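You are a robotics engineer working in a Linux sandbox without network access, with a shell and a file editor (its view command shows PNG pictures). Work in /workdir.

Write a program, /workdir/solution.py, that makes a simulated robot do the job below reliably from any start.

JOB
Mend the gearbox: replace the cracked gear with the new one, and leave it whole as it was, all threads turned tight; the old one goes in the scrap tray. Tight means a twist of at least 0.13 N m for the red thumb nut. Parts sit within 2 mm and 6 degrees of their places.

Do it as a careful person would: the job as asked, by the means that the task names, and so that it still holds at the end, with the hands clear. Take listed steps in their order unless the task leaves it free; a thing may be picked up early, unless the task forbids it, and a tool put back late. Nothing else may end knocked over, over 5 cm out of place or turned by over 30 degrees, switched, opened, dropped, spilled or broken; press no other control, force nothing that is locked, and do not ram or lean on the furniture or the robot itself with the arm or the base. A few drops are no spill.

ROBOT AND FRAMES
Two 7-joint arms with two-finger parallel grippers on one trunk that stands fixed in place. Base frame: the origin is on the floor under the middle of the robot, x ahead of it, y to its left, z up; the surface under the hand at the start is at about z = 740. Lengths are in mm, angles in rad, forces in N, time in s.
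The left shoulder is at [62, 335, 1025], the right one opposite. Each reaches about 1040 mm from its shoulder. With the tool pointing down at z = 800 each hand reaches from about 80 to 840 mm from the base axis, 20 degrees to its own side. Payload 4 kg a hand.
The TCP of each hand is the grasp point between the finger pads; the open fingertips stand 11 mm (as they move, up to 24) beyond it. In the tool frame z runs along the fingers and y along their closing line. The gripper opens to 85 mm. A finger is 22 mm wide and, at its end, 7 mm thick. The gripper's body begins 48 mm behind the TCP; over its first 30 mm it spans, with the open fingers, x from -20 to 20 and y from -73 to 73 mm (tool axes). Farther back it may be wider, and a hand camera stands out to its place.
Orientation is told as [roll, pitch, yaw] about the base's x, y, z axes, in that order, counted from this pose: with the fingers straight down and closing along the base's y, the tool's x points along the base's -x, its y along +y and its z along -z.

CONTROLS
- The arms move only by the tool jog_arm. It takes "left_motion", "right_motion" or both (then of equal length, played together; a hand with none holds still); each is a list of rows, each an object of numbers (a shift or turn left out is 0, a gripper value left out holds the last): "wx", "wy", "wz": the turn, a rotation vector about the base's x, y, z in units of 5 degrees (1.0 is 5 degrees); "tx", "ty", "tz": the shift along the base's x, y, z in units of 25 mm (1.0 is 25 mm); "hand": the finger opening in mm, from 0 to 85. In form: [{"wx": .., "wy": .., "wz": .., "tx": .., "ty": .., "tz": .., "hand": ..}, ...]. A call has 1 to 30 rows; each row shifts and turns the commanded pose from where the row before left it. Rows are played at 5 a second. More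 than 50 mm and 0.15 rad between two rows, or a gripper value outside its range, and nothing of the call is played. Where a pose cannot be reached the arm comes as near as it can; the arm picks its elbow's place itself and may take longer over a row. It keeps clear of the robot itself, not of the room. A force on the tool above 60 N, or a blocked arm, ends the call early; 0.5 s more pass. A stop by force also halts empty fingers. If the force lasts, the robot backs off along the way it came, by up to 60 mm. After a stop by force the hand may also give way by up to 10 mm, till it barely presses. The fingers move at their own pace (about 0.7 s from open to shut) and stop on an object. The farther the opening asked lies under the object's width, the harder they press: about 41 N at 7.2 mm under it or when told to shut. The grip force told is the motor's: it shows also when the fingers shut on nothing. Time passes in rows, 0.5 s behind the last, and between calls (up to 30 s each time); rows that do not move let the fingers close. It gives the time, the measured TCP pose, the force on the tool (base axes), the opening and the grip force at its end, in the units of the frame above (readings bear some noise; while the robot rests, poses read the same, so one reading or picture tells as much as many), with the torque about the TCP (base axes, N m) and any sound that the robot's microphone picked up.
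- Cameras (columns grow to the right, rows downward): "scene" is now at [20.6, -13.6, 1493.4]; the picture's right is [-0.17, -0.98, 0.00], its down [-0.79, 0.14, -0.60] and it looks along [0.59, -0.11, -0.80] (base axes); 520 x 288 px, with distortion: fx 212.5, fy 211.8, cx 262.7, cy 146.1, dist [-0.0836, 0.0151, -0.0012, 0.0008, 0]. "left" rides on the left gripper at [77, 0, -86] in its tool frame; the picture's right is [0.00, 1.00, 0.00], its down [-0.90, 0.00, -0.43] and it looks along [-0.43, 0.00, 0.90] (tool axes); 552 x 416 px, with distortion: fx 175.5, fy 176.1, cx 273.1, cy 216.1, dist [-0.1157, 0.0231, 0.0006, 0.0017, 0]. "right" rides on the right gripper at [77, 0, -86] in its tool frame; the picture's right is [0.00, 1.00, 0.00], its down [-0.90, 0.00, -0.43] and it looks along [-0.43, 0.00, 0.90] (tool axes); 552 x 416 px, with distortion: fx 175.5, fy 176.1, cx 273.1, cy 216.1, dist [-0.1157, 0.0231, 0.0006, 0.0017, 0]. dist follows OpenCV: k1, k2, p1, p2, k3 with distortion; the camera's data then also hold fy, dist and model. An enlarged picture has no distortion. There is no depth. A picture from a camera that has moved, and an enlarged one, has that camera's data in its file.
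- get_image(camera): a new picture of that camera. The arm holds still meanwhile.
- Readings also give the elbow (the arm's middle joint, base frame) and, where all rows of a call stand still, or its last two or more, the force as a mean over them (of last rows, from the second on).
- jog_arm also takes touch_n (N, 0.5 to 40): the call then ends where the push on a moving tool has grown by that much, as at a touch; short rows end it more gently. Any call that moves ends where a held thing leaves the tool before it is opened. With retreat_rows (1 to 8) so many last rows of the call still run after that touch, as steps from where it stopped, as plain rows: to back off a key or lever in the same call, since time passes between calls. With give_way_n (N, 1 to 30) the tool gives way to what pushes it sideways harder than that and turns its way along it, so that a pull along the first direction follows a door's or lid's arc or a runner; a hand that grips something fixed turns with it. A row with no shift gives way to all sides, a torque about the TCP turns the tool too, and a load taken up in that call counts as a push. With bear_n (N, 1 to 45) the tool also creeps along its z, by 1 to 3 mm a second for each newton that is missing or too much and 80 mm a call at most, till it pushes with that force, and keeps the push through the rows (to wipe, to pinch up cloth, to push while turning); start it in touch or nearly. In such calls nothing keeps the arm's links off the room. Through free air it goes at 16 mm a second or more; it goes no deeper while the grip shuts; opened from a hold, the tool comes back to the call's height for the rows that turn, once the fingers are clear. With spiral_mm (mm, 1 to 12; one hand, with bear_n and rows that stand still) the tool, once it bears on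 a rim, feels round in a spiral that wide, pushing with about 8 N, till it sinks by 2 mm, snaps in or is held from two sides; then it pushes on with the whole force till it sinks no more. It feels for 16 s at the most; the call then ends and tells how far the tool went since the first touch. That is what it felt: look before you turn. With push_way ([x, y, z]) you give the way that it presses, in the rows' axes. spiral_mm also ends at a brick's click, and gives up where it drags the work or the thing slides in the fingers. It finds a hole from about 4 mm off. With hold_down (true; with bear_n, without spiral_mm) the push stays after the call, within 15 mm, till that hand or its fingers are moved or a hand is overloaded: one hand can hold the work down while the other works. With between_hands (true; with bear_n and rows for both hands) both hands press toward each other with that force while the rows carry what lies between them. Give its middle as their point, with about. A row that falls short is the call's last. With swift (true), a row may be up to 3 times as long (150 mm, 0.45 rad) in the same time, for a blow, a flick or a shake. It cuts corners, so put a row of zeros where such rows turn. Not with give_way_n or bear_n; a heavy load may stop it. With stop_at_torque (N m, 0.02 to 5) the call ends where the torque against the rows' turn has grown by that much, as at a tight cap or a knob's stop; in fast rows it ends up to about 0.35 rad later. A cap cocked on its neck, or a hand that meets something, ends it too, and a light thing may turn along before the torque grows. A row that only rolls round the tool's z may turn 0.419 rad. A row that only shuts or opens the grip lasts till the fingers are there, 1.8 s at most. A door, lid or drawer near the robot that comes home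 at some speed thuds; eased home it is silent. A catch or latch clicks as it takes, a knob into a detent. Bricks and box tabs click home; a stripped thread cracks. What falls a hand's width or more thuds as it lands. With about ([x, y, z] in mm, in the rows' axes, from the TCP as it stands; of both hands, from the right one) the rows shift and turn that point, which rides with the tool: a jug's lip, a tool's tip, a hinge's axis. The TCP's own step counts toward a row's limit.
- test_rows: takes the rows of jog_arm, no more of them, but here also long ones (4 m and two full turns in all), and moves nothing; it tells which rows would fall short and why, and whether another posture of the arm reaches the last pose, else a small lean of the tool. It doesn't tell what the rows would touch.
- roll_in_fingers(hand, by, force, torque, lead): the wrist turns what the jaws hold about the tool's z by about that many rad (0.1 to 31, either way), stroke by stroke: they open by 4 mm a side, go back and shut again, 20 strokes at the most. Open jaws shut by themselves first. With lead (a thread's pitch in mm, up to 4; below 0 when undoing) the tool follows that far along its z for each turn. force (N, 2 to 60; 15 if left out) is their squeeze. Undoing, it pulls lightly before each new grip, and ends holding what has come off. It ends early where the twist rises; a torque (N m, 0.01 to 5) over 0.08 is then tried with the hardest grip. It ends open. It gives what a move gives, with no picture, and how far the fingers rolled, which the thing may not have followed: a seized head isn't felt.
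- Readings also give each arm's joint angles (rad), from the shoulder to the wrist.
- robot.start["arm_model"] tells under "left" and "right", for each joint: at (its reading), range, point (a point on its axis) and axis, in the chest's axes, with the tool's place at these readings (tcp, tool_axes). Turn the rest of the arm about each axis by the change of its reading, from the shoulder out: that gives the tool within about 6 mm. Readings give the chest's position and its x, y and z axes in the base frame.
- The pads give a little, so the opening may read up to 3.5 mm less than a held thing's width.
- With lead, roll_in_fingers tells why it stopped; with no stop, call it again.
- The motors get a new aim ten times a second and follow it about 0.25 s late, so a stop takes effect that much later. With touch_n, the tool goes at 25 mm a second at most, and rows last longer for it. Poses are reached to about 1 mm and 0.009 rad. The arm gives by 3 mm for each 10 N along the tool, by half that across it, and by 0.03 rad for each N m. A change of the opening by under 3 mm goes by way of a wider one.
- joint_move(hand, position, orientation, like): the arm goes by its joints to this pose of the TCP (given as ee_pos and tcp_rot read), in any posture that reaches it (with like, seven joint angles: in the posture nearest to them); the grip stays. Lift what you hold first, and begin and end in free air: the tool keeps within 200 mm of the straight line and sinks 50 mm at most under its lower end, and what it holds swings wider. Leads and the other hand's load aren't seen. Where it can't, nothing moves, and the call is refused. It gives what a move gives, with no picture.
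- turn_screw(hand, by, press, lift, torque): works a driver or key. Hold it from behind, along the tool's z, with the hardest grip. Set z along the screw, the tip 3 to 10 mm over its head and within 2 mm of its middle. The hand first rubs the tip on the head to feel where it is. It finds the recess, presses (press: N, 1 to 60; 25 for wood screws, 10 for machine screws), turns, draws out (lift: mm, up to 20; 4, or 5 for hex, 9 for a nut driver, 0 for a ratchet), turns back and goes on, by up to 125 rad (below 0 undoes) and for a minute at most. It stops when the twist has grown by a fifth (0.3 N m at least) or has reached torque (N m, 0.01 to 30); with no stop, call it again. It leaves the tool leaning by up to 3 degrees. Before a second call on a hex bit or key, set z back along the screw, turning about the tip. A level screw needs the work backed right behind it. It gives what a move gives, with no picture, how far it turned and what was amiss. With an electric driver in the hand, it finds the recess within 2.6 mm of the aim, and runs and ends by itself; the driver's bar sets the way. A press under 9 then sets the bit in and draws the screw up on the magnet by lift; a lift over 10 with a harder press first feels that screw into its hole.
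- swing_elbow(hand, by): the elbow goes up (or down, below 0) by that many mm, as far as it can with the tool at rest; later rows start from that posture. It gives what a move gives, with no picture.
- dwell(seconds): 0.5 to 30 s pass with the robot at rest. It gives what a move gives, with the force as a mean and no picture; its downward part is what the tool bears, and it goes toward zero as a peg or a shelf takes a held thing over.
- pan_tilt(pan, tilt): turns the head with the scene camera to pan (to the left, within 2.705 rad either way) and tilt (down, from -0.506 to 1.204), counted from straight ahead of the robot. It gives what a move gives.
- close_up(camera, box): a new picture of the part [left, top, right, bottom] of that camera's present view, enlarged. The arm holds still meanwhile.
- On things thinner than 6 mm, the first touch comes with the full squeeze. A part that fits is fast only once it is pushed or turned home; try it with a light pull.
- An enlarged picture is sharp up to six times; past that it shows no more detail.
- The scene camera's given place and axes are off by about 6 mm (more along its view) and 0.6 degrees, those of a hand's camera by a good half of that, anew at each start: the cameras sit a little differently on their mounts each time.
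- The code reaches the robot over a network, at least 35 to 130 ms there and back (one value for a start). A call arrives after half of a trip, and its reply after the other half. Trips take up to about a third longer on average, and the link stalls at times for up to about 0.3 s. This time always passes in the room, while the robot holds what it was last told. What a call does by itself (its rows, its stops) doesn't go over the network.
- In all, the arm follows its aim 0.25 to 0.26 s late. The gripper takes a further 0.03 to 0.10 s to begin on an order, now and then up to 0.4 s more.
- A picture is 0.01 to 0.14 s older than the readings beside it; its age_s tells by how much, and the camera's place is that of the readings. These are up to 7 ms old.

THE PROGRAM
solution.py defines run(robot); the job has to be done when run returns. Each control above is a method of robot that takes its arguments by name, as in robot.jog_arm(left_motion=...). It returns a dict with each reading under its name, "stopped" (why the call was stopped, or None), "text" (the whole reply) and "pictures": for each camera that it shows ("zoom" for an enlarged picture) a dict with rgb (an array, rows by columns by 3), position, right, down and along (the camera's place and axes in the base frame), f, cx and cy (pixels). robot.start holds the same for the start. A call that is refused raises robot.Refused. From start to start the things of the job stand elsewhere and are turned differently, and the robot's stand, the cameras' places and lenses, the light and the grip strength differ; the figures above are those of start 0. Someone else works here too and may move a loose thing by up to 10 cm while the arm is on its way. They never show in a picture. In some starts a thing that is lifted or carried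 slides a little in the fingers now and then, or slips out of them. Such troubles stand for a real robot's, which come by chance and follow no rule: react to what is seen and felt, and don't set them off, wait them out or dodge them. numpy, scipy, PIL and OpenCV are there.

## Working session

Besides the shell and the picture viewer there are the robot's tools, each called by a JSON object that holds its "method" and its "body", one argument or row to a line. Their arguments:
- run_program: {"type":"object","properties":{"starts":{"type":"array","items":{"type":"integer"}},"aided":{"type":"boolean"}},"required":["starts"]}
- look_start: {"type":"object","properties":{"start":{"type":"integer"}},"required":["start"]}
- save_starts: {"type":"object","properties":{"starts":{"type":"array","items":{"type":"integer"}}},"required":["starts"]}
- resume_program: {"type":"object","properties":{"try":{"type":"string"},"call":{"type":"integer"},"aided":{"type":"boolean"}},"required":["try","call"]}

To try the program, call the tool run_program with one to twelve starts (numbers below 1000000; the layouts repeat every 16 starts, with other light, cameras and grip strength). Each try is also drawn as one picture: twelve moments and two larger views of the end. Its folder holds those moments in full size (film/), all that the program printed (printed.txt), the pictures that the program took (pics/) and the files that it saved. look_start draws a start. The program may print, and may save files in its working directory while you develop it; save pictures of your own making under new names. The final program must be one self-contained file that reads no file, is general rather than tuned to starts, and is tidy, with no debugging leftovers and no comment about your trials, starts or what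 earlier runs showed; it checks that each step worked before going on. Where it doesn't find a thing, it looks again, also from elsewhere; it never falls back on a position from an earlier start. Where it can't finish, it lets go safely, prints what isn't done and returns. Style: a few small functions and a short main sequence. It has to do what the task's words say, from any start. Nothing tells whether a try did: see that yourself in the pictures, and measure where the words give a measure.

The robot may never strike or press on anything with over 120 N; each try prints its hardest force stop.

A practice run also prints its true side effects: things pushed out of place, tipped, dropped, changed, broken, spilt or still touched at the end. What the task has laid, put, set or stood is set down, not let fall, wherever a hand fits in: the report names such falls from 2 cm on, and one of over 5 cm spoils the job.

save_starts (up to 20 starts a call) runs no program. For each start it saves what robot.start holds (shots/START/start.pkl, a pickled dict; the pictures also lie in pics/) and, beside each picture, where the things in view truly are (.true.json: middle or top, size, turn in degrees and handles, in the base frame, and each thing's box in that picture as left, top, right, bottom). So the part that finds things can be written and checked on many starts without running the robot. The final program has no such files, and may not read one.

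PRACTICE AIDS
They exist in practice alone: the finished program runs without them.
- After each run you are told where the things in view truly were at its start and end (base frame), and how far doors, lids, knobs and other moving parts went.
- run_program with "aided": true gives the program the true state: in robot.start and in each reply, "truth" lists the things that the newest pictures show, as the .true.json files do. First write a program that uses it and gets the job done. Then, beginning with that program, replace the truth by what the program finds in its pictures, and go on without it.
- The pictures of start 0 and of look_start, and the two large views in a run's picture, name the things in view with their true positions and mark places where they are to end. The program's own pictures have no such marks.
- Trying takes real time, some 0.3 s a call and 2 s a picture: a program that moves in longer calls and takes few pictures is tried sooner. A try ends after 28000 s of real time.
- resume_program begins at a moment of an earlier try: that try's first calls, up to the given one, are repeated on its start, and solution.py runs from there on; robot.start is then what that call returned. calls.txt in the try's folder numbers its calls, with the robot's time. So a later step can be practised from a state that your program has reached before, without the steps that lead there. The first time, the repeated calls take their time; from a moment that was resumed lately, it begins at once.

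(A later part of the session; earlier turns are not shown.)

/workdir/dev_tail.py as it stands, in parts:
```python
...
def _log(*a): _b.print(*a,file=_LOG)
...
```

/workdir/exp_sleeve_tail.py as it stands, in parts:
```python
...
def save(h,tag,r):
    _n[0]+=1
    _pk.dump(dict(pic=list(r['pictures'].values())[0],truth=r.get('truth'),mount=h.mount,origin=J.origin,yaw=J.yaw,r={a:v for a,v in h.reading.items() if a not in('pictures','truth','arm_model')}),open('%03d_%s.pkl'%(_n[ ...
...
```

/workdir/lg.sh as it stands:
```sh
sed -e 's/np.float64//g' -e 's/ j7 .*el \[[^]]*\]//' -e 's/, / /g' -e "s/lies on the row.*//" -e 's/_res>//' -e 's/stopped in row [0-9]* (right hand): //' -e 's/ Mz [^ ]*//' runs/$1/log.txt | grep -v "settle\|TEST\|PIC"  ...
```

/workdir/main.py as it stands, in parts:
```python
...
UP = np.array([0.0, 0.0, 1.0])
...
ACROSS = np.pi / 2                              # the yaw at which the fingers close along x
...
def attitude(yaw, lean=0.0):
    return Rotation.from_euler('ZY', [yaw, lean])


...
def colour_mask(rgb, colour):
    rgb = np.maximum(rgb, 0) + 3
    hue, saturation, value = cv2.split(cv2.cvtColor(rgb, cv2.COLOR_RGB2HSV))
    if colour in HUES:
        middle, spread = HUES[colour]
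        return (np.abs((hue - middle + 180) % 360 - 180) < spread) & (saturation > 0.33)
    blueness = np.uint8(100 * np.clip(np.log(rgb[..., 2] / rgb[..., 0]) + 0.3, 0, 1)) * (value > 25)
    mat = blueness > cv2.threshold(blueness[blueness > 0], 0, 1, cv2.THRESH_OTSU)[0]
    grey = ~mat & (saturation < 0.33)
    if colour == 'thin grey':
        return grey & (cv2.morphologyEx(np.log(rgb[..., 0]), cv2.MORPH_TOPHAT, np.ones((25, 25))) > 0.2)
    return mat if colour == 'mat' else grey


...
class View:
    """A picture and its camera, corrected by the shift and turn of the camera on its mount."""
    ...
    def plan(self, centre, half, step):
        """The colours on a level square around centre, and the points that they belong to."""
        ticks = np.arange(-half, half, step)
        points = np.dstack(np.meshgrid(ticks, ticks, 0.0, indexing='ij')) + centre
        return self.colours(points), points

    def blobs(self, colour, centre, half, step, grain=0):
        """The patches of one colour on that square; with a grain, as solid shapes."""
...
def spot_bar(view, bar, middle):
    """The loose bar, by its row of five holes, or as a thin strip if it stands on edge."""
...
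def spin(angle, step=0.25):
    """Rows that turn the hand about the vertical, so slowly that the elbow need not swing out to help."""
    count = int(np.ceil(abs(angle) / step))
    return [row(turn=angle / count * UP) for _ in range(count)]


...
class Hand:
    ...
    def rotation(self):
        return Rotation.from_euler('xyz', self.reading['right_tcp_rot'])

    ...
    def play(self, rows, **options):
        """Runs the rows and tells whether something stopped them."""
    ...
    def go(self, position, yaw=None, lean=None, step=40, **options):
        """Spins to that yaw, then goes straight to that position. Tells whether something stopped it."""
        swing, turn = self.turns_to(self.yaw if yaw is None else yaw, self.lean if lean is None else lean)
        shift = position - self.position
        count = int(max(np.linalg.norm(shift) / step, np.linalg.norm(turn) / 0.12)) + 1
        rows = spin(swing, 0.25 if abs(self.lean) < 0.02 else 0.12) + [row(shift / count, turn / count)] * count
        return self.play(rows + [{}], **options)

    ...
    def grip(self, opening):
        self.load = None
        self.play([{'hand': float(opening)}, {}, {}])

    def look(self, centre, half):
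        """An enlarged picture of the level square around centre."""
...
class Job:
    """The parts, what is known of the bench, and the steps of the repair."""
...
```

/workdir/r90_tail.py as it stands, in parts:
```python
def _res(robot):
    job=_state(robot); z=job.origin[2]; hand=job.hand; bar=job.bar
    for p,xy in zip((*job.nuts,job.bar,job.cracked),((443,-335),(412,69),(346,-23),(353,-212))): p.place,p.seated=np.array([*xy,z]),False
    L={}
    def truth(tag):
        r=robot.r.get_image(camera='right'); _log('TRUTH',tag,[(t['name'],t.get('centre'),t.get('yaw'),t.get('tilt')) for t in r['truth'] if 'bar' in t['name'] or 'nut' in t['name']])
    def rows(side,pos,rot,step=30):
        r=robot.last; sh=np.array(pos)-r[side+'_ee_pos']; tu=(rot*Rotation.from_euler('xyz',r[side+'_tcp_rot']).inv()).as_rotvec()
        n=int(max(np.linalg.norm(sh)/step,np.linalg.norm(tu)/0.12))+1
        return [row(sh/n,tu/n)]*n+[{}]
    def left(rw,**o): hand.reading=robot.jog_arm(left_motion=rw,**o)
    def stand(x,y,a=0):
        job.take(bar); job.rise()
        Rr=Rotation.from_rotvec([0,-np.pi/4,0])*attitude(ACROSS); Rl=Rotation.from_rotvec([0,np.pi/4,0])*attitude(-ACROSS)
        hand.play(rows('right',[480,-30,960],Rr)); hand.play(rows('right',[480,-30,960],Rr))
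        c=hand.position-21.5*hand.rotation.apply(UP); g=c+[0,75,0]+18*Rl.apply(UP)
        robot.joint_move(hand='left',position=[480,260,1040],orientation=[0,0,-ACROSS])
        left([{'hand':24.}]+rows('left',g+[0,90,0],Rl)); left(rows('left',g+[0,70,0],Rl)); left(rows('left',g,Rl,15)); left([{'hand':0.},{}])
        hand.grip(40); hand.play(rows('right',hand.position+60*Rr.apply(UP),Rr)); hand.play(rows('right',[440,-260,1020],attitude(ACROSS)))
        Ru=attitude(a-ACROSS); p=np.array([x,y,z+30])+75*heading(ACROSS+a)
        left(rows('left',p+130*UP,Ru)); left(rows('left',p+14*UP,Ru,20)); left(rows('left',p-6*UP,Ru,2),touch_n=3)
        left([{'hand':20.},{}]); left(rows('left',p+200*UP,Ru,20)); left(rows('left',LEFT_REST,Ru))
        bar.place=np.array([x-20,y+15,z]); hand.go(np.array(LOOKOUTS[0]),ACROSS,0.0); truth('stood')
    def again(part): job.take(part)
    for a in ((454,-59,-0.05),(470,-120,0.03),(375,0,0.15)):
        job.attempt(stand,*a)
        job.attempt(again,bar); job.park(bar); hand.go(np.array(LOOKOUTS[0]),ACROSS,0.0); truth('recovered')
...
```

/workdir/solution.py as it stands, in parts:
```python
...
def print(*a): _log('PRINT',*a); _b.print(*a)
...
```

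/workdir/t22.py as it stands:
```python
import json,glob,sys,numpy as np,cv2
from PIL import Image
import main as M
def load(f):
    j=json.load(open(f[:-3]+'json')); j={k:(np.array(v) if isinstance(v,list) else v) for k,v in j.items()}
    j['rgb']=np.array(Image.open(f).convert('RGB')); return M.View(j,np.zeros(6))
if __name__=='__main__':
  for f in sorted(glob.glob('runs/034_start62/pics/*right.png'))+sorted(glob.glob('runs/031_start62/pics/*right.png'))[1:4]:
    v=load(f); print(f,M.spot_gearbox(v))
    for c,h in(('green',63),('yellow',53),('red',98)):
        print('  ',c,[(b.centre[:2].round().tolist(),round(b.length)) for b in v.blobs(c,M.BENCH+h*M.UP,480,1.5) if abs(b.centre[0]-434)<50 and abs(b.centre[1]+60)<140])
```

{"method": "resume_program", "body": {
  "try": "046_start90",
  "call": 346,
  "aided": true
}}

```text
start 90: the program ran to its end; ended at 999 s after 184 calls; force stops 0; side effects: drive bridge was dropped, not set down; picture: runs/050_start90/film.png
truly, at the start (base frame, mm): white gear middle [534.0, -76.0, 799.0], turned -90.0 degrees; new gear middle [507.0, -370.0, 749.0], turned -103.0 degrees; green gear middle [534.0, -153.0, 808.0], turned -90.0 degrees; bridge bar middle [534.0, -110.0, 826.0], turned -90.0 degrees; red thumb nut middle [534.0, -8.0, 836.0], turned -90.0 degrees; red thumb nut middle [534.0, -212.0, 836.0], turned -90.0 degrees; cracked gear middle [534.0, -114.0, 794.0], turned -90.0 degrees; scrap tray top [354.0, -212.0, 744.0], turned -91.0 degrees; motor pinion middle [534.0, -38.0, 781.0], turned to 0.0 degrees (shut 0.0, open 360.0); gearbox leaflet middle [783.0, -90.0, 873.0], turned -111.0 degrees; scrap tray middle [354.0, -212.0, 754.0], turned -91.0 degrees; black plug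 middle [500.0, 317.0, 745.0], turned -90.0 degrees
truly, at the end (base frame, mm): white gear middle [534.0, -76.0, 799.0], turned -89.0 degrees; new gear middle [534.0, -114.0, 794.0], turned -103.0 degrees; green gear middle [534.0, -153.0, 808.0], turned -85.0 degrees; brass sleeve middle [534.0, -115.0, 812.0], turned -66.0 degrees; bridge bar middle [354.0, -4.0, 744.0], turned -90.0 degrees; red thumb nut middle [381.0, 69.0, 746.0], turned -60.0 degrees; red thumb nut middle [443.0, -335.0, 746.0], turned -77.0 degrees; cracked gear middle [353.0, -212.0, 753.0], turned -90.0 degrees; scrap tray top [354.0, -212.0, 744.0], turned -91.0 degrees; motor pinion middle [534.0, -38.0, 781.0], turned to -0.4 degrees (shut 0.0, open 360.0); scrap tray middle [354.0, -212.0, 754.0], turned -91.0 degrees; black lead middle [392.0, 362.0, 743.0]; blue lead middle [392.0, 522.0, 743.0]; black plug middle [500.0, 407.0, 745.0], turned -90.0 degrees; blue plug middle [500.0, 477.0, 745.0], turned -90.0 degrees; black plug middle [500.0, 317.0, 745.0], turned -90.0 degrees
truly, parts that move: motor pinion turns from 0 (shut) to 360 (open) degrees: 0 at the start, -0.9 to 0 on the way, -0.4 at the end
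the bar lay too near the deck
the bar lay too near the deck
```

```bash
cd /workdir; sh lg.sh 050_start90 | grep "TRUTH\|PRINT\|rake\|close_in (\|Error\|stopped" | cut -c1-230
```

```text
  # close_in ('bar' True [346.2 -23.2 740.4] (1.582) np.False_)
24 stand>left 714.8 [442.3 -260.1 1018.9] [0.004 -0.002 1.574] F [-0.8 -0.2 0.0] w 40.1 0.0 ["stopped in row 9 (left hand): touch 
TRUTH stood [('bridge bar' [452.0 -40.0 744.0] -80.0 0) ('red thumb nut' [410.0 70.0 746.0] -74.0 0) ('red thumb nut' [443.0 -335.0 746.0] -77.0 0)]
  # close_in ('bar' True [451.4 -39.9 740.4] (1.741) np.False_)
33 again>take>grasp>lay_out>rake>grip 729.9 [451.7 4.6 930.5] [0.0 0.0 1.564] F [-0.17 -0.13 -0.17] w 0.0 25.7 
34 again>take>grasp>lay_out>rake>go 732.7 [450.1 -38.4 890.8] [-0.003 -0.006 0.002] F [-0.7 -0.3 -0.4] w 0.0 26.0 
35 again>take>grasp>lay_out>rake>lower>go 738.5 [450.5 -42.5 771.8] [0.002 -0.005 0.003] F [-0.2 -0.6 1.1] w 0.0 26.1 ["touch 
36 again>take>grasp>lay_out>rake 741.1 [414.2 -41.6 771.8] [0.004 -0.012 0.002] F [2.9 -0.9 7.5] w 0.0 29.0 
37 again>take>grasp>lay_out>rake>rise>go 743.4 [410.6 -42.4 886.9] [-0.004 -0.005 0.003] F [-0.7 0.0 -0.2] w 0.0 26.7 
PRINT the bar lay too near the deck
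  # close_in ('bar' True [415.9 -40.0 740.4] (1.7) np.False_)
TRUTH recovered [('bridge bar' [353.0 -4.0 744.0] -90.0 0) ('red thumb nut' [379.0 68.0 746.0] -60.0 0) ('red thumb nut' [443.0 -335.0 746.0] -77.0 0)]
  # close_in ('bar' True [352.4 -4.4 740.4] (1.569) np.False_)
TRUTH stood [('bridge bar' [454.0 43.0 744.0] -144.0 0) ('red thumb nut' [379.0 68.0 746.0] -60.0 0) ('red thumb nut' [443.0 -335.0 746.0] -77.0 0)]
  # close_in ('bar' False [450.0 -105.0 740.4] (1.569) np.False_)
  # close_in ('bar' True [453.1 42.6 740.4] (0.621) np.False_)
TRUTH recovered [('bridge bar' [352.0 -5.0 744.0] -90.0 0) ('red thumb nut' [379.0 68.0 746.0] -60.0 0) ('red thumb nut' [443.0 -335.0 746.0] -77.0 0)]
  # close_in ('bar' True [351.8 -5.0 740.4] (1.569) np.False_)
142 stand>left 928.0 [440.2 -261.3 1019.6] [0.005 -0.002 1.564] F [0.6 0.0 0.8] w 40.4 0.0 ["stopped in row 7 (left hand): touch 
TRUTH stood [('bridge bar' [463.0 -17.0 744.0] -115.0 180) ('red thumb nut' [381.0 69.0 746.0] -60.0 0) ('red thumb nut' [443.0 -335.0 746.0] -77.0 0)]
  # close_in ('bar' True [462.6 -17.5 740.4] (1.128) np.False_)
151 again>take>grasp>lay_out>rake>grip 943.8 [463.6 25.0 930.6] [-0.002 -0.002 1.571] F [0.09 0.04 0.15] w 0.0 26.4 
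152 again>take>grasp>lay_out>rake>go 946.7 [463.0 -19.8 890.6] [0.002 0.0 0.001] F [0.0 0.1 -0.2] w 0.0 26.3 
153 again>take>grasp>lay_out>rake>lower>go 952.6 [462.8 -16.0 771.8] [0.0 0.0 0.001] F [-0.2 -0.7 -0.4] w 0.0 26.2 ["touch 
154 again>take>grasp>lay_out>rake 955.2 [424.4 -15.1 772.0] [0.002 -0.003 0.002] F [1.3 -0.1 7.1] w 0.0 29.1 
155 again>take>grasp>lay_out>rake>rise>go 957.6 [423.5 -15.9 885.2] [0.0 -0.002 0.002] F [0.2 0.0 -0.3] w 0.0 26.0 
PRINT the bar lay too near the deck
  # close_in ('bar' True [426.3 -18.3 740.4] (1.023) np.False_)
TRUTH recovered [('bridge bar' [354.0 -4.0 744.0] -90.0 180) ('red thumb nut' [381.0 69.0 746.0] -60.0 0) ('red thumb nut' [443.0 -335.0 746.0] -77.0 0)]
```

View /workdir/runs/050_start90/film.png

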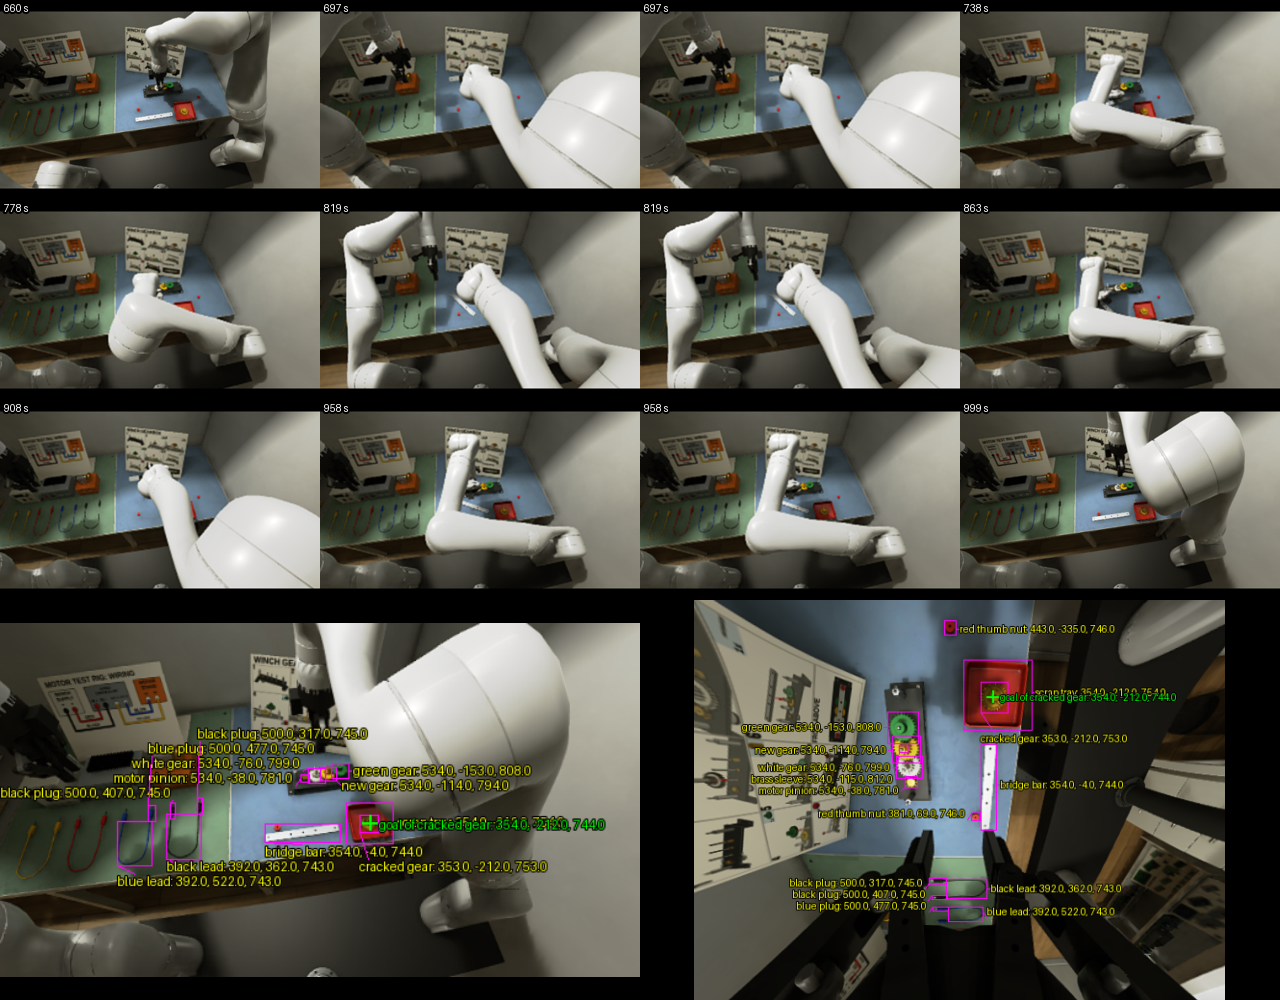

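```bash
cd /workdir && sh lg.sh 050_start90 | sed -n 8,26p | cut -c1-260
```

```text
10 stand>take>grasp>grip 677.4 [346.5 -22.8 765.9] [-0.004 0.002 1.58] F [0.03 -0.04 0.23] w 24.0 38.6 
11 stand>rise>go 680.1 [346.3 -24.3 890.8] [0.003 -0.002 1.579] F [-0.6 0.5 -1.3] w 24.0 38.3 
12 stand 682.2 [478.6 -28.8 960.1] [-0.787 0.001 1.576] F [-0.5 0.2 -0.8] w 24.0 39.1 
13 stand 683.3 [480.6 -30.0 960.0] [-0.787 0.002 1.567] F [-0.1 -0.5 -1.0] w 24.0 38.5 
14 stand 697.0 [480.6 -30.0 960.0] [-0.787 0.002 1.567] F [0.3 0.1 -1.7] w 24.0 39.1 
15 stand>left 699.8 [480.6 -29.9 960.0] [-0.787 0.002 1.567] F [-1.0 -0.1 -0.1] w 24.0 38.5 ['left hand out of reach approached as far as the arm can: row 7 (row 7: joint 6 at its end (1 is at the sho
16 stand>left 700.8 [480.6 -30.0 960.0] [-0.787 0.002 1.567] F [-0.2 -0.5 -0.9] w 24.0 39.1 ['left hand out of reach approached as far as the arm can: row 1 (row 1: joint 6 at its end (1 is at the sho
17 stand>left 702.0 [480.7 -29.9 960.0] [-0.787 0.002 1.567] F [0.0 0.0 -1.0] w 24.0 38.5 ['left hand out of reach approached as far as the arm can: row 1 (row 1: joint 6 at its end (1 is at the shoul
18 stand>left 703.2 [480.6 -30.0 960.0] [-0.787 0.002 1.567] F [0.08 0.1 -1.32] w 24.0 39.0 
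19 stand>grip 704.5 [480.6 -30.0 960.0] [-0.787 0.002 1.567] F [-0.06 0.01 0.0] w 40.9 0.0 ['heard: thud']
20 stand 705.9 [438.2 -30.5 1001.7] [-0.787 0.0 1.571] F [0.2 0.3 -0.7] w 40.1 0.1 
21 stand 708.3 [442.5 -260.4 1018.9] [0.005 -0.003 1.574] F [0.1 0.3 0.5] w 40.1 0.0 
22 stand>left 710.4 [442.3 -260.1 1018.8] [0.005 -0.002 1.574] F [-0.4 -0.6 -0.1] w 40.1 0.0 
23 stand>left 712.4 [442.3 -260.1 1018.9] [0.005 -0.002 1.574] F [-0.4 1.0 -0.5] w 40.1 0.1 
24 stand>left 714.8 [442.3 -260.1 1018.9] [0.004 -0.002 1.574] F [-0.8 -0.2 0.0] w 40.1 0.0 ["stopped in row 9 (left hand): touch 
25 stand>left 716.1 [442.3 -260.2 1018.9] [0.004 -0.002 1.574] F [-0.1 -0.01 0.13] w 40.1 0.0 
26 stand>left 718.9 [442.4 -260.1 1018.9] [0.004 -0.002 1.574] F [0.1 -0.5 -0.6] w 40.1 0.0 
27 stand>left 722.7 [442.4 -260.1 1018.9] [0.005 -0.002 1.574] F [-0.5 1.1 0.0] w 40.1 0.0 
28 stand>go 724.5 [430.8 -70.5 1059.6] [0.0 0.002 1.573] F [0.0 -0.1 0.3] w 40.1 0.1 
```

```bash
cd /workdir && python3 - <<'EOF'
s=open('r90_tail.py').read()
a=s.index("        Rr=Rotation"); b=s.index("        Ru=attitude")
s=s[:a]+'''        Rr=Rotation.from_rotvec([np.pi/4,0,0]); Rl=Rr.inv()
        hand.go(np.array([480,0,940.]),0.0,0.0)
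        hand.play(rows('right',[480,0,940],Rr)); hand.play(rows('right',[480,0,940],Rr))
        c=hand.position-21.5*hand.rotation.apply(UP); g=c+[-55,0,0]+18*Rl.apply(UP)
        left([{'hand':24.}]+rows('left',g+70*Rl.apply(UP),Rl)); left(rows('left',g+30*Rl.apply(UP),Rl)); left(rows('left',g,Rl,15)); left([{'hand':0.},{}])
        _log('TRUTH left',robot.last['left_ee_pos'],g,robot.last['left_grip_width'])
        assert robot.last['left_grip_width']>4
        hand.grip(40); hand.play(rows('right',hand.position+60*Rr.apply(UP),Rr)); hand.play(rows('right',[440,-300,1020],attitude(0))); hand.go(hand.position,ACROSS,0.0)
        left(rows('left',[450,30,940],attitude(0))); left(spin(-ACROSS))
'''+s[b:].replace('75*heading','55*heading')
s=s.replace("(470,-120,0.03),(375,0,0.15)","(480,-100,0.03)")
open('r90_tail.py','w').write(s)
EOF
cat main.py dev_tail.py state_tail.py r90_tail.py > solution.py && python3 -m py_compile solution.py
```

```text
(no output)
```

{"method": "resume_program", "body": {
  "try": "046_start90",
  "call": 346,
  "aided": true
}}

```text
start 90: the program crashed; ended at 711 s after 28 calls; force stops 0; side effects: drive bridge is still touched; picture: runs/051_start90/film.png
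truly, at the start (base frame, mm): white gear middle [534.0, -76.0, 799.0], turned -90.0 degrees; new gear middle [507.0, -370.0, 749.0], turned -103.0 degrees; green gear middle [534.0, -153.0, 808.0], turned -90.0 degrees; bridge bar middle [534.0, -110.0, 826.0], turned -90.0 degrees; red thumb nut middle [534.0, -8.0, 836.0], turned -90.0 degrees; red thumb nut middle [534.0, -212.0, 836.0], turned -90.0 degrees; cracked gear middle [534.0, -114.0, 794.0], turned -90.0 degrees; scrap tray top [354.0, -212.0, 744.0], turned -91.0 degrees; motor pinion middle [534.0, -38.0, 781.0], turned to 0.0 degrees (shut 0.0, open 360.0); gearbox leaflet middle [783.0, -90.0, 873.0], turned -111.0 degrees; scrap tray middle [354.0, -212.0, 754.0], turned -91.0 degrees; black plug middle [500.0, 317.0, 745.0], turned -90.0 degrees
truly, at the end (base frame, mm): white gear middle [534.0, -76.0, 799.0], turned -90.0 degrees; new gear middle [534.0, -114.0, 794.0], turned -102.0 degrees; green gear middle [534.0, -152.0, 808.0], turned -86.0 degrees; brass sleeve middle [534.0, -115.0, 812.0], turned -59.0 degrees; bridge bar middle [450.0, -38.0, 862.0], turned 89.0 degrees; red thumb nut middle [412.0, 69.0, 746.0], turned -77.0 degrees; red thumb nut middle [443.0, -335.0, 746.0], turned -77.0 degrees; cracked gear middle [353.0, -212.0, 753.0], turned -90.0 degrees; scrap tray top [354.0, -212.0, 744.0], turned -91.0 degrees; motor pinion middle [534.0, -38.0, 781.0], turned to 0.0 degrees (shut 0.0, open 360.0); scrap tray middle [354.0, -212.0, 754.0], turned -91.0 degrees; black plug middle [500.0, 317.0, 745.0], turned -90.0 degrees; gearbox leaflet middle [783.0, -90.0, 873.0], turned -111.0 degrees; black lead middle [392.0, 362.0, 743.0]; black plug middle [500.0, 407.0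, 745.0], turned -90.0 degrees; motor stand middle [649.0, 397.0, 806.0], turned -90.0 degrees
truly, parts that move: motor pinion turns from 0 (shut) to 360 (open) degrees: 0 at the start, 0 to 0 on the way, 0 at the end
Traceback (most recent call last):
  File "solution.py", line 1016, in _run
    try: _main(_Spy(robot))
         ~~~~~^^^^^^^^^^^^^
  File "solution.py", line 1057, in _res
    job.attempt(stand,*a)
    ~~~~~~~~~~~^^^^^^^^^^
  File "solution.py", line 558, in attempt
    return step(*parts)
  File "solution.py", line 1052, in stand
    left(rows('left',p+130*UP,Ru)); left(rows('left',p+14*UP,Ru,20)); left(rows('left',p-6*UP,Ru,2),touch_n=3)
                                                                      ~~~~^^^^^^^^^^^^^^^^^^^^^^^^^^^^^^^^^^^^
  File "solution.py", line 1039, in left
    def left(rw,**o): hand.reading=robot.jog_arm(left_motion=rw,**o)
                                   ~~~~~~~~~~~~~^^^^^^^^^^^^^^^^^^^^
  File "solution.py", line 987, in call
    r=getattr(s.r,name)(**k); s.c+=1
Refused: the rows must be a list of 1 to 30 entries
```

```bash
cd /workdir; sh lg.sh 051_start90 | grep "TRUTH\|PRINT\|rake\|close_in (\|Error\|stopped\|reach" | cut -c1-230
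```

```text
  # close_in ('bar' True [346.2 -23.2 740.4] (1.582) np.False_)
TRUTH left [427.1 27.9 937.0] [425.46081069  27.585286   937.08001304] 7.9
26 stand>left 709.3 [440.4 -300.2 1020.7] [-0.002 -0.005 1.567] F [0.0 0.4 0.1] w 40.3 0.0 ['left hand out of reach approached as far as the arm can: row 1 (row 1: joint 6 7 at its end (1 is at the sh
27 stand>left 710.6 [440.4 -300.2 1020.8] [-0.002 -0.005 1.567] F [-0.1 1.5 0.0] w 40.3 0.1 ['left hand out of reach approached as far as the arm can: row 4 (row 4: joint 6 7 at its end (1 is at the s
```

```bash
cd /workdir && sed -i 's/left(spin(-ACROSS))/left(spin(ACROSS))/; s/Ru=attitude(a-ACROSS); p=np.array(\[x,y,z+30\])+55/Ru=attitude(a+ACROSS); p=np.array([x,y,z+30])-55/' r90_tail.py && grep -c "a+ACROSS" r90_tail.py && cat main.py dev_tail.py state_tail.py r90_tail.py > solution.py && sh lg.sh 051_start90 | sed -n 19,26p | cut -c1-200
```

```text
1
21 stand 698.7 [480.6 -42.7 981.5] [0.789 -0.003 -0.002] F [0.5 0.4 -0.3] w 40.9 0.0 
22 stand 701.2 [440.6 -301.2 1021.0] [-0.002 0.007 -0.003] F [0.4 -0.7 0.6] w 40.3 0.1 
23 stand>go 703.6 [440.3 -300.2 1020.8] [-0.002 -0.005 1.567] F [-0.1 0.2 0.0] w 40.3 0.1 
24 stand>left 705.8 [440.4 -300.3 1020.7] [-0.002 -0.005 1.567] F [-0.4 -0.3 0.0] w 40.3 0.1 
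25 stand>left 708.5 [440.4 -300.2 1020.8] [-0.002 -0.005 1.567] F [-0.4 0.0 -0.3] w 40.3 0.0 
26 stand>left 709.3 [440.4 -300.2 1020.7] [-0.002 -0.005 1.567] F [0.0 0.4 0.1] w 40.3 0.0 ['left hand out of reach approached as far as the arm can: row 1 (row 1: joint 6 7 at its end (1 is at the sh
27 stand>left 710.6 [440.4 -300.2 1020.8] [-0.002 -0.005 1.567] F [-0.1 1.5 0.0] w 40.3 0.1 ['left hand out of reach approached as far as the arm can: row 4 (row 4: joint 6 7 at its end (1 is at the s
Traceback (most recent call last):
```

{"method": "resume_program", "body": {
  "try": "046_start90",
  "call": 346,
  "aided": true
}}

```text
start 90: the program crashed; ended at 1259 s after 426 calls; force stops 0; side effects: none; picture: runs/052_start90/film.png
truly, at the start (base frame, mm): white gear middle [534.0, -76.0, 799.0], turned -90.0 degrees; new gear middle [507.0, -370.0, 749.0], turned -103.0 degrees; green gear middle [534.0, -153.0, 808.0], turned -90.0 degrees; bridge bar middle [534.0, -110.0, 826.0], turned -90.0 degrees; red thumb nut middle [534.0, -8.0, 836.0], turned -90.0 degrees; red thumb nut middle [534.0, -212.0, 836.0], turned -90.0 degrees; cracked gear middle [534.0, -114.0, 794.0], turned -90.0 degrees; scrap tray top [354.0, -212.0, 744.0], turned -91.0 degrees; motor pinion middle [534.0, -38.0, 781.0], turned to 0.0 degrees (shut 0.0, open 360.0); gearbox leaflet middle [783.0, -90.0, 873.0], turned -111.0 degrees; scrap tray middle [354.0, -212.0, 754.0], turned -91.0 degrees; black plug middle [500.0, 317.0, 745.0], turned -90.0 degrees
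truly, at the end (base frame, mm): white gear middle [534.0, -76.0, 799.0], turned -90.0 degrees; new gear middle [534.0, -114.0, 794.0], turned -102.0 degrees; green gear middle [534.0, -152.0, 808.0], turned -85.0 degrees; brass sleeve middle [534.0, -115.0, 812.0], turned -58.0 degrees; bridge bar middle [481.0, -104.0, 752.0], turned -88.0 degrees; red thumb nut middle [412.0, 69.0, 746.0], turned -77.0 degrees; red thumb nut middle [443.0, -335.0, 746.0], turned -77.0 degrees; cracked gear middle [353.0, -212.0, 753.0], turned -90.0 degrees; scrap tray top [354.0, -212.0, 744.0], turned -91.0 degrees; motor pinion middle [534.0, -38.0, 781.0], turned to 0.0 degrees (shut 0.0, open 360.0); scrap tray middle [354.0, -212.0, 754.0], turned -91.0 degrees; gearbox leaflet middle [783.0, -90.0, 873.0], turned -111.0 degrees; black lead middle [392.0, 362.0, 743.0]; blue lead middle [392.0, 522.0, 743.0]; black plug middle [500.0, 407.0, 745.0], turned -90.0 degrees; blue plug middle [500.0, 477.0, 745.0], turned -90.0 degrees
truly, parts that move: motor pinion turns from 0 (shut) to 360 (open) degrees: 0 at the start, 0 to 0 on the way, 0 at the end
the bar stood on edge
the bar lay too near the deck
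the bar is not in sight
the fingers missed the bar
the bar is not in sight
the fingers missed the bar
the bar is not in sight
the fingers missed the bar
the bar is not in sight
the fingers missed the bar
the bar is not in sight
the fingers missed the bar
the bar is not in sight
the fingers missed the bar
Traceback (most recent call last):
  File "solution.py", line 1016, in _run
    try: _main(_Spy(robot))
         ~~~~~^^^^^^^^^^^^^
  File "solution.py", line 1058, in _res
    job.attempt(again,bar); job.park(bar); hand.go(np.array(LOOKOUTS[0]),ACROSS,0.0); truth('recovered')
    ~~~~~~~~~~~^^^^^^^^^^^
  File "solution.py", line 558, in attempt
    return step(*parts)
  File "solution.py", line 1055, in again
    def again(part): job.take(part)
                     ~~~~~~~~^^^^^^
  File "solution.py", line 826, in take
    if not self.grasp(part):
           ~~~~~~~~~~^^^^^^
  File "solution.py", line 819, in grasp
    raise Mishap(f'the fingers missed the {part.name}')
<run_path>.Mishap: the fingers missed the bar
```

```bash
cd /workdir; sh lg.sh 052_start90 | grep "TRUTH\|PRINT\|rake\|close_in (\|Error\|stopped\|reach" | cut -c1-230
```

```text
  # close_in ('bar' True [346.3 -23.2 740.4] (1.582) np.False_)
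TRUTH left [426.1 28.0 936.7] [424.85451362  27.55510384 937.44961958] 7.9
30 stand>left 715.9 [438.4 -300.3 1020.2] [0.0 0.0 1.572] F [0.7 -0.4 0.4] w 41.0 0.1 ["stopped in row 10 (left hand): touch 
TRUTH stood [('bridge bar' [454.0 -59.0 752.0] -93.0 90) ('red thumb nut' [412.0 69.0 746.0] -77.0 0) ('red thumb nut' [443.0 -335.0 746.0] -77.0 0)]
  # close_in ('bar' True [452.7 -61.5 740.4] (3.087) True)
39 again>take>grasp>lay_out>rake>grip 732.5 [452.5 -15.2 930.4] [0.0 0.0 1.572] F [-0.16 0.06 0.09] w 0.0 26.3 
40 again>take>grasp>lay_out>rake>go 735.1 [453.8 -60.8 891.1] [-0.002 0.002 -0.003] F [-0.9 0.0 0.1] w 0.0 26.2 
41 again>take>grasp>lay_out>rake>lower>go 740.3 [454.5 -60.5 788.0] [-0.004 0.002 -0.003] F [-0.3 -0.2 -0.1] w 0.0 26.3 ["touch 
42 again>take>grasp>lay_out>rake 742.9 [472.2 -61.5 782.6] [-0.004 0.002 -0.003] F [0.0 -0.9 -0.8] w 0.0 26.4 
43 again>take>grasp>lay_out>rake>rise>go 745.3 [473.0 -62.8 889.7] [0.007 -0.002 -0.003] F [-0.6 -0.3 -0.5] w 0.0 26.3 
PRINT the bar stood on edge
  # close_in ('bar' True [467.4 -60.2 740.4] (1.518) np.False_)
49 again>take>grasp>lay_out>rake>grip 753.5 [466.8 -14.3 931.1] [-0.002 -0.005 1.569] F [0.02 0.17 0.0] w 0.1 31.0 
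50 again>take>grasp>lay_out>rake>go 756.2 [467.6 -62.2 890.0] [0.002 0.0 0.0] F [-0.1 0.3 0.8] w 0.1 31.8 
51 again>take>grasp>lay_out>rake>lower>go 762.0 [468.0 -58.2 771.8] [0.002 0.0 0.001] F [-0.9 0.3 1.2] w 0.1 31.7 ["touch 
52 again>take>grasp>lay_out>rake 764.6 [430.7 -58.4 771.8] [0.003 -0.007 0.002] F [2.4 1.2 7.3] w 0.1 28.8 
53 again>take>grasp>lay_out>rake>rise>go 767.0 [428.8 -58.9 887.8] [0.002 0.0 0.002] F [-0.3 0.1 -0.8] w 0.1 31.2 
PRINT the bar lay too near the deck
  # close_in ('bar' True [432.8 -59.9 740.4] (1.529) np.False_)
TRUTH recovered [('bridge bar' [353.0 -5.0 744.0] -90.0 0) ('red thumb nut' [412.0 69.0 746.0] -77.0 0) ('red thumb nut' [443.0 -335.0 746.0] -77.0 0)]
  # close_in ('bar' True [352.9 -5.1 740.4] (1.573) np.False_)
TRUTH left [425.1 28.5 937.3] [424.31558627  28.08543683 936.98005091] 8.1
99 stand>left 850.6 [440.1 -299.9 1020.6] [0.0 0.0 1.566] F [0.6 -0.4 -0.4] w 40.9 0.0 ["stopped in row 3 (left hand): touch 
TRUTH stood [('bridge bar' [481.0 -104.0 752.0] -88.0 90) ('red thumb nut' [412.0 69.0 746.0] -77.0 0) ('red thumb nut' [443.0 -335.0 746.0] -77.0 0)]
  # close_in ('bar' False [460.0 -85.0 740.4] (1.573) np.False_)
  # close_in ('bar' False [460.0 -85.0 740.4] (1.573) np.False_)
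  # close_in ('bar' False [460.0 -85.0 740.4] (1.573) np.False_)
  # close_in ('bar' False [460.0 -85.0 740.4] (1.573) np.False_)
  # close_in ('bar' False [460.0 -85.0 740.4] (1.573) np.False_)
  # close_in ('bar' False [460.0 -85.0 740.4] (1.573) np.False_)
  # close_in ('bar' False [460.0 -85.0 740.4] (1.573) np.False_)
  # close_in ('bar' False [460.0 -85.0 740.4] (1.573) np.False_)
  # close_in ('bar' False [460.0 -85.0 740.4] (1.573) np.False_)
  # close_in ('bar' False [460.0 -85.0 740.4] (1.573) np.False_)
PRINT the bar is not in sight
PRINT the fingers missed the bar
  # close_in ('bar' False [460.0 -85.0 740.4] (1.573) np.False_)
  # close_in ('bar' False [460.0 -85.0 740.4] (1.573) np.False_)
  # close_in ('bar' False [460.0 -85.0 740.4] (1.573) np.False_)
  # close_in ('bar' False [460.0 -85.0 740.4] (1.573) np.False_)
  # close_in ('bar' False [460.0 -85.0 740.4] (1.573) np.False_)
  # close_in ('bar' False [460.0 -85.0 740.4] (1.573) np.False_)
  # close_in ('bar' False [460.0 -85.0 740.4] (1.573) np.False_)
  # close_in ('bar' False [460.0 -85.0 740.4] (1.573) np.False_)
  # close_in ('bar' False [460.0 -85.0 740.4] (1.573) np.False_)
PRINT the bar is not in sight
PRINT the fingers missed the bar
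  # close_in ('bar' False [460.0 -85.0 740.4] (1.573) np.False_)
  # close_in ('bar' False [460.0 -85.0 740.4] (1.573) np.False_)
  # close_in ('bar' False [460.0 -85.0 740.4] (1.573) np.False_)
  # close_in ('bar' False [460.0 -85.0 740.4] (1.573) np.False_)
  # close_in ('bar' False [460.0 -85.0 740.4] (1.573) np.False_)
  # close_in ('bar' False [460.0 -85.0 740.4] (1.573) np.False_)
  # close_in ('bar' False [460.0 -85.0 740.4] (1.573) np.False_)
  # close_in ('bar' False [460.0 -85.0 740.4] (1.573) np.False_)
  # close_in ('bar' False [460.0 -85.0 740.4] (1.573) np.False_)
  # close_in ('bar' False [460.0 -85.0 740.4] (1.573) np.False_)
PRINT the bar is not in sight
PRINT the fingers missed the bar
  # close_in ('bar' False [460.0 -85.0 740.4] (1.573) np.False_)
  # close_in ('bar' False [460.0 -85.0 740.4] (1.573) np.False_)
  # close_in ('bar' False [460.0 -85.0 740.4] (1.573) np.False_)
  # close_in ('bar' False [460.0 -85.0 740.4] (1.573) np.False_)
  # close_in ('bar' False [460.0 -85.0 740.4] (1.573) np.False_)
  # close_in ('bar' False [460.0 -85.0 740.4] (1.573) np.False_)
  # close_in ('bar' False [460.0 -85.0 740.4] (1.573) np.False_)
  # close_in ('bar' False [460.0 -85.0 740.4] (1.573) np.False_)
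  # close_in ('bar' False [460.0 -85.0 740.4] (1.573) np.False_)
  # close_in ('bar' False [460.0 -85.0 740.4] (1.573) np.False_)
PRINT the bar is not in sight
PRINT the fingers missed the bar
  # close_in ('bar' False [460.0 -85.0 740.4] (1.573) np.False_)
  # close_in ('bar' False [460.0 -85.0 740.4] (1.573) np.False_)
  # close_in ('bar' False [460.0 -85.0 740.4] (1.573) np.False_)
  # close_in ('bar' False [460.0 -85.0 740.4] (1.573) np.False_)
  # close_in ('bar' False [460.0 -85.0 740.4] (1.573) np.False_)
  # close_in ('bar' False [460.0 -85.0 740.4] (1.573) np.False_)
  # close_in ('bar' False [460.0 -85.0 740.4] (1.573) np.False_)
  # close_in ('bar' False [460.0 -85.0 740.4] (1.573) np.False_)
  # close_in ('bar' False [460.0 -85.0 740.4] (1.573) np.False_)
PRINT the bar is not in sight
PRINT the fingers missed the bar
  # close_in ('bar' False [460.0 -85.0 740.4] (1.573) np.False_)
  # close_in ('bar' False [460.0 -85.0 740.4] (1.573) np.False_)
  # close_in ('bar' False [460.0 -85.0 740.4] (1.573) np.False_)
  # close_in ('bar' False [460.0 -85.0 740.4] (1.573) np.False_)
  # close_in ('bar' False [460.0 -85.0 740.4] (1.573) np.False_)
  # close_in ('bar' False [460.0 -85.0 740.4] (1.573) np.False_)
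  # close_in ('bar' False [460.0 -85.0 740.4] (1.573) np.False_)
  # close_in ('bar' False [460.0 -85.0 740.4] (1.573) np.False_)
  # close_in ('bar' False [460.0 -85.0 740.4] (1.573) np.False_)
  # close_in ('bar' False [460.0 -85.0 740.4] (1.573) np.False_)
PRINT the bar is not in sight
PRINT the fingers missed the bar
```

```bash
cd /workdir && cp main.py solution.py && cat > t34.py <<'EOF'
from t27 import *
fs=sorted(glob.glob('runs/052_start90/*sight-look.pkl'))[5:14]
bar=Job(R).bar; ims=[]
for f in fs:
    d=pickle.load(open(f,'rb')); v=View(d['pic'],d['mount']); c=np.array([v.origin[0],v.origin[1]+32,764.4])
    print(f[17:20],v.origin.round(),[(b.centre.round().tolist()[:2],round(b.length),round(b.breadth,1)) for b in v.blobs('thin grey',c,160,0.6,7) if b.length>90], spot_bar(v,bar,c-16*UP) is not None)
    if len(ims)<2:
        rgb,_=v.plan(c,160,0.6); ims.append(np.hstack([np.clip(rgb,0,255).astype(np.uint8),np.repeat(colour_mask(rgb,'thin grey')[...,None],3,2).astype(np.uint8)*255]))
Image.fromarray(np.vstack(ims)).save('m1.png')
EOF
python3 t34.py | tail -9
```

```text
007 [ 466.  -93. 1016.] [([527.0, -89.0], 139, 80.4)] True
008 [ 432.  -94. 1017.] [([528.0, -91.0], 141, 81.0)] True
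009 [ 352.  -37. 1015.] [([256.0, -28.0], 110, 82.8)] True
010 [ 459. -119. 1018.] [([512.0, -97.0], 222, 101.7)] False
014 [ 487. -143. 1014.] [([633.0, -221.0], 121, 37.8), ([511.0, -93.0], 223, 100.2)] False
015 [ 533. -144. 1017.] [([664.0, -188.0], 238, 71.8), ([524.0, -86.0], 195, 79.0), ([481.0, -103.0], 222, 9.7)] True
016 [ 482. -137. 1018.] [([629.0, -223.0], 104, 33.0), ([488.0, -120.0], 223, 39.3)] False
017 [ 392. -143. 1017.] [([503.0, -112.0], 244, 78.2)] False
018 [ 533. -225. 1018.] [([664.0, -190.0], 238, 79.8), ([533.0, -131.0], 209, 78.6), ([478.0, -111.0], 187, 37.7)] False
```

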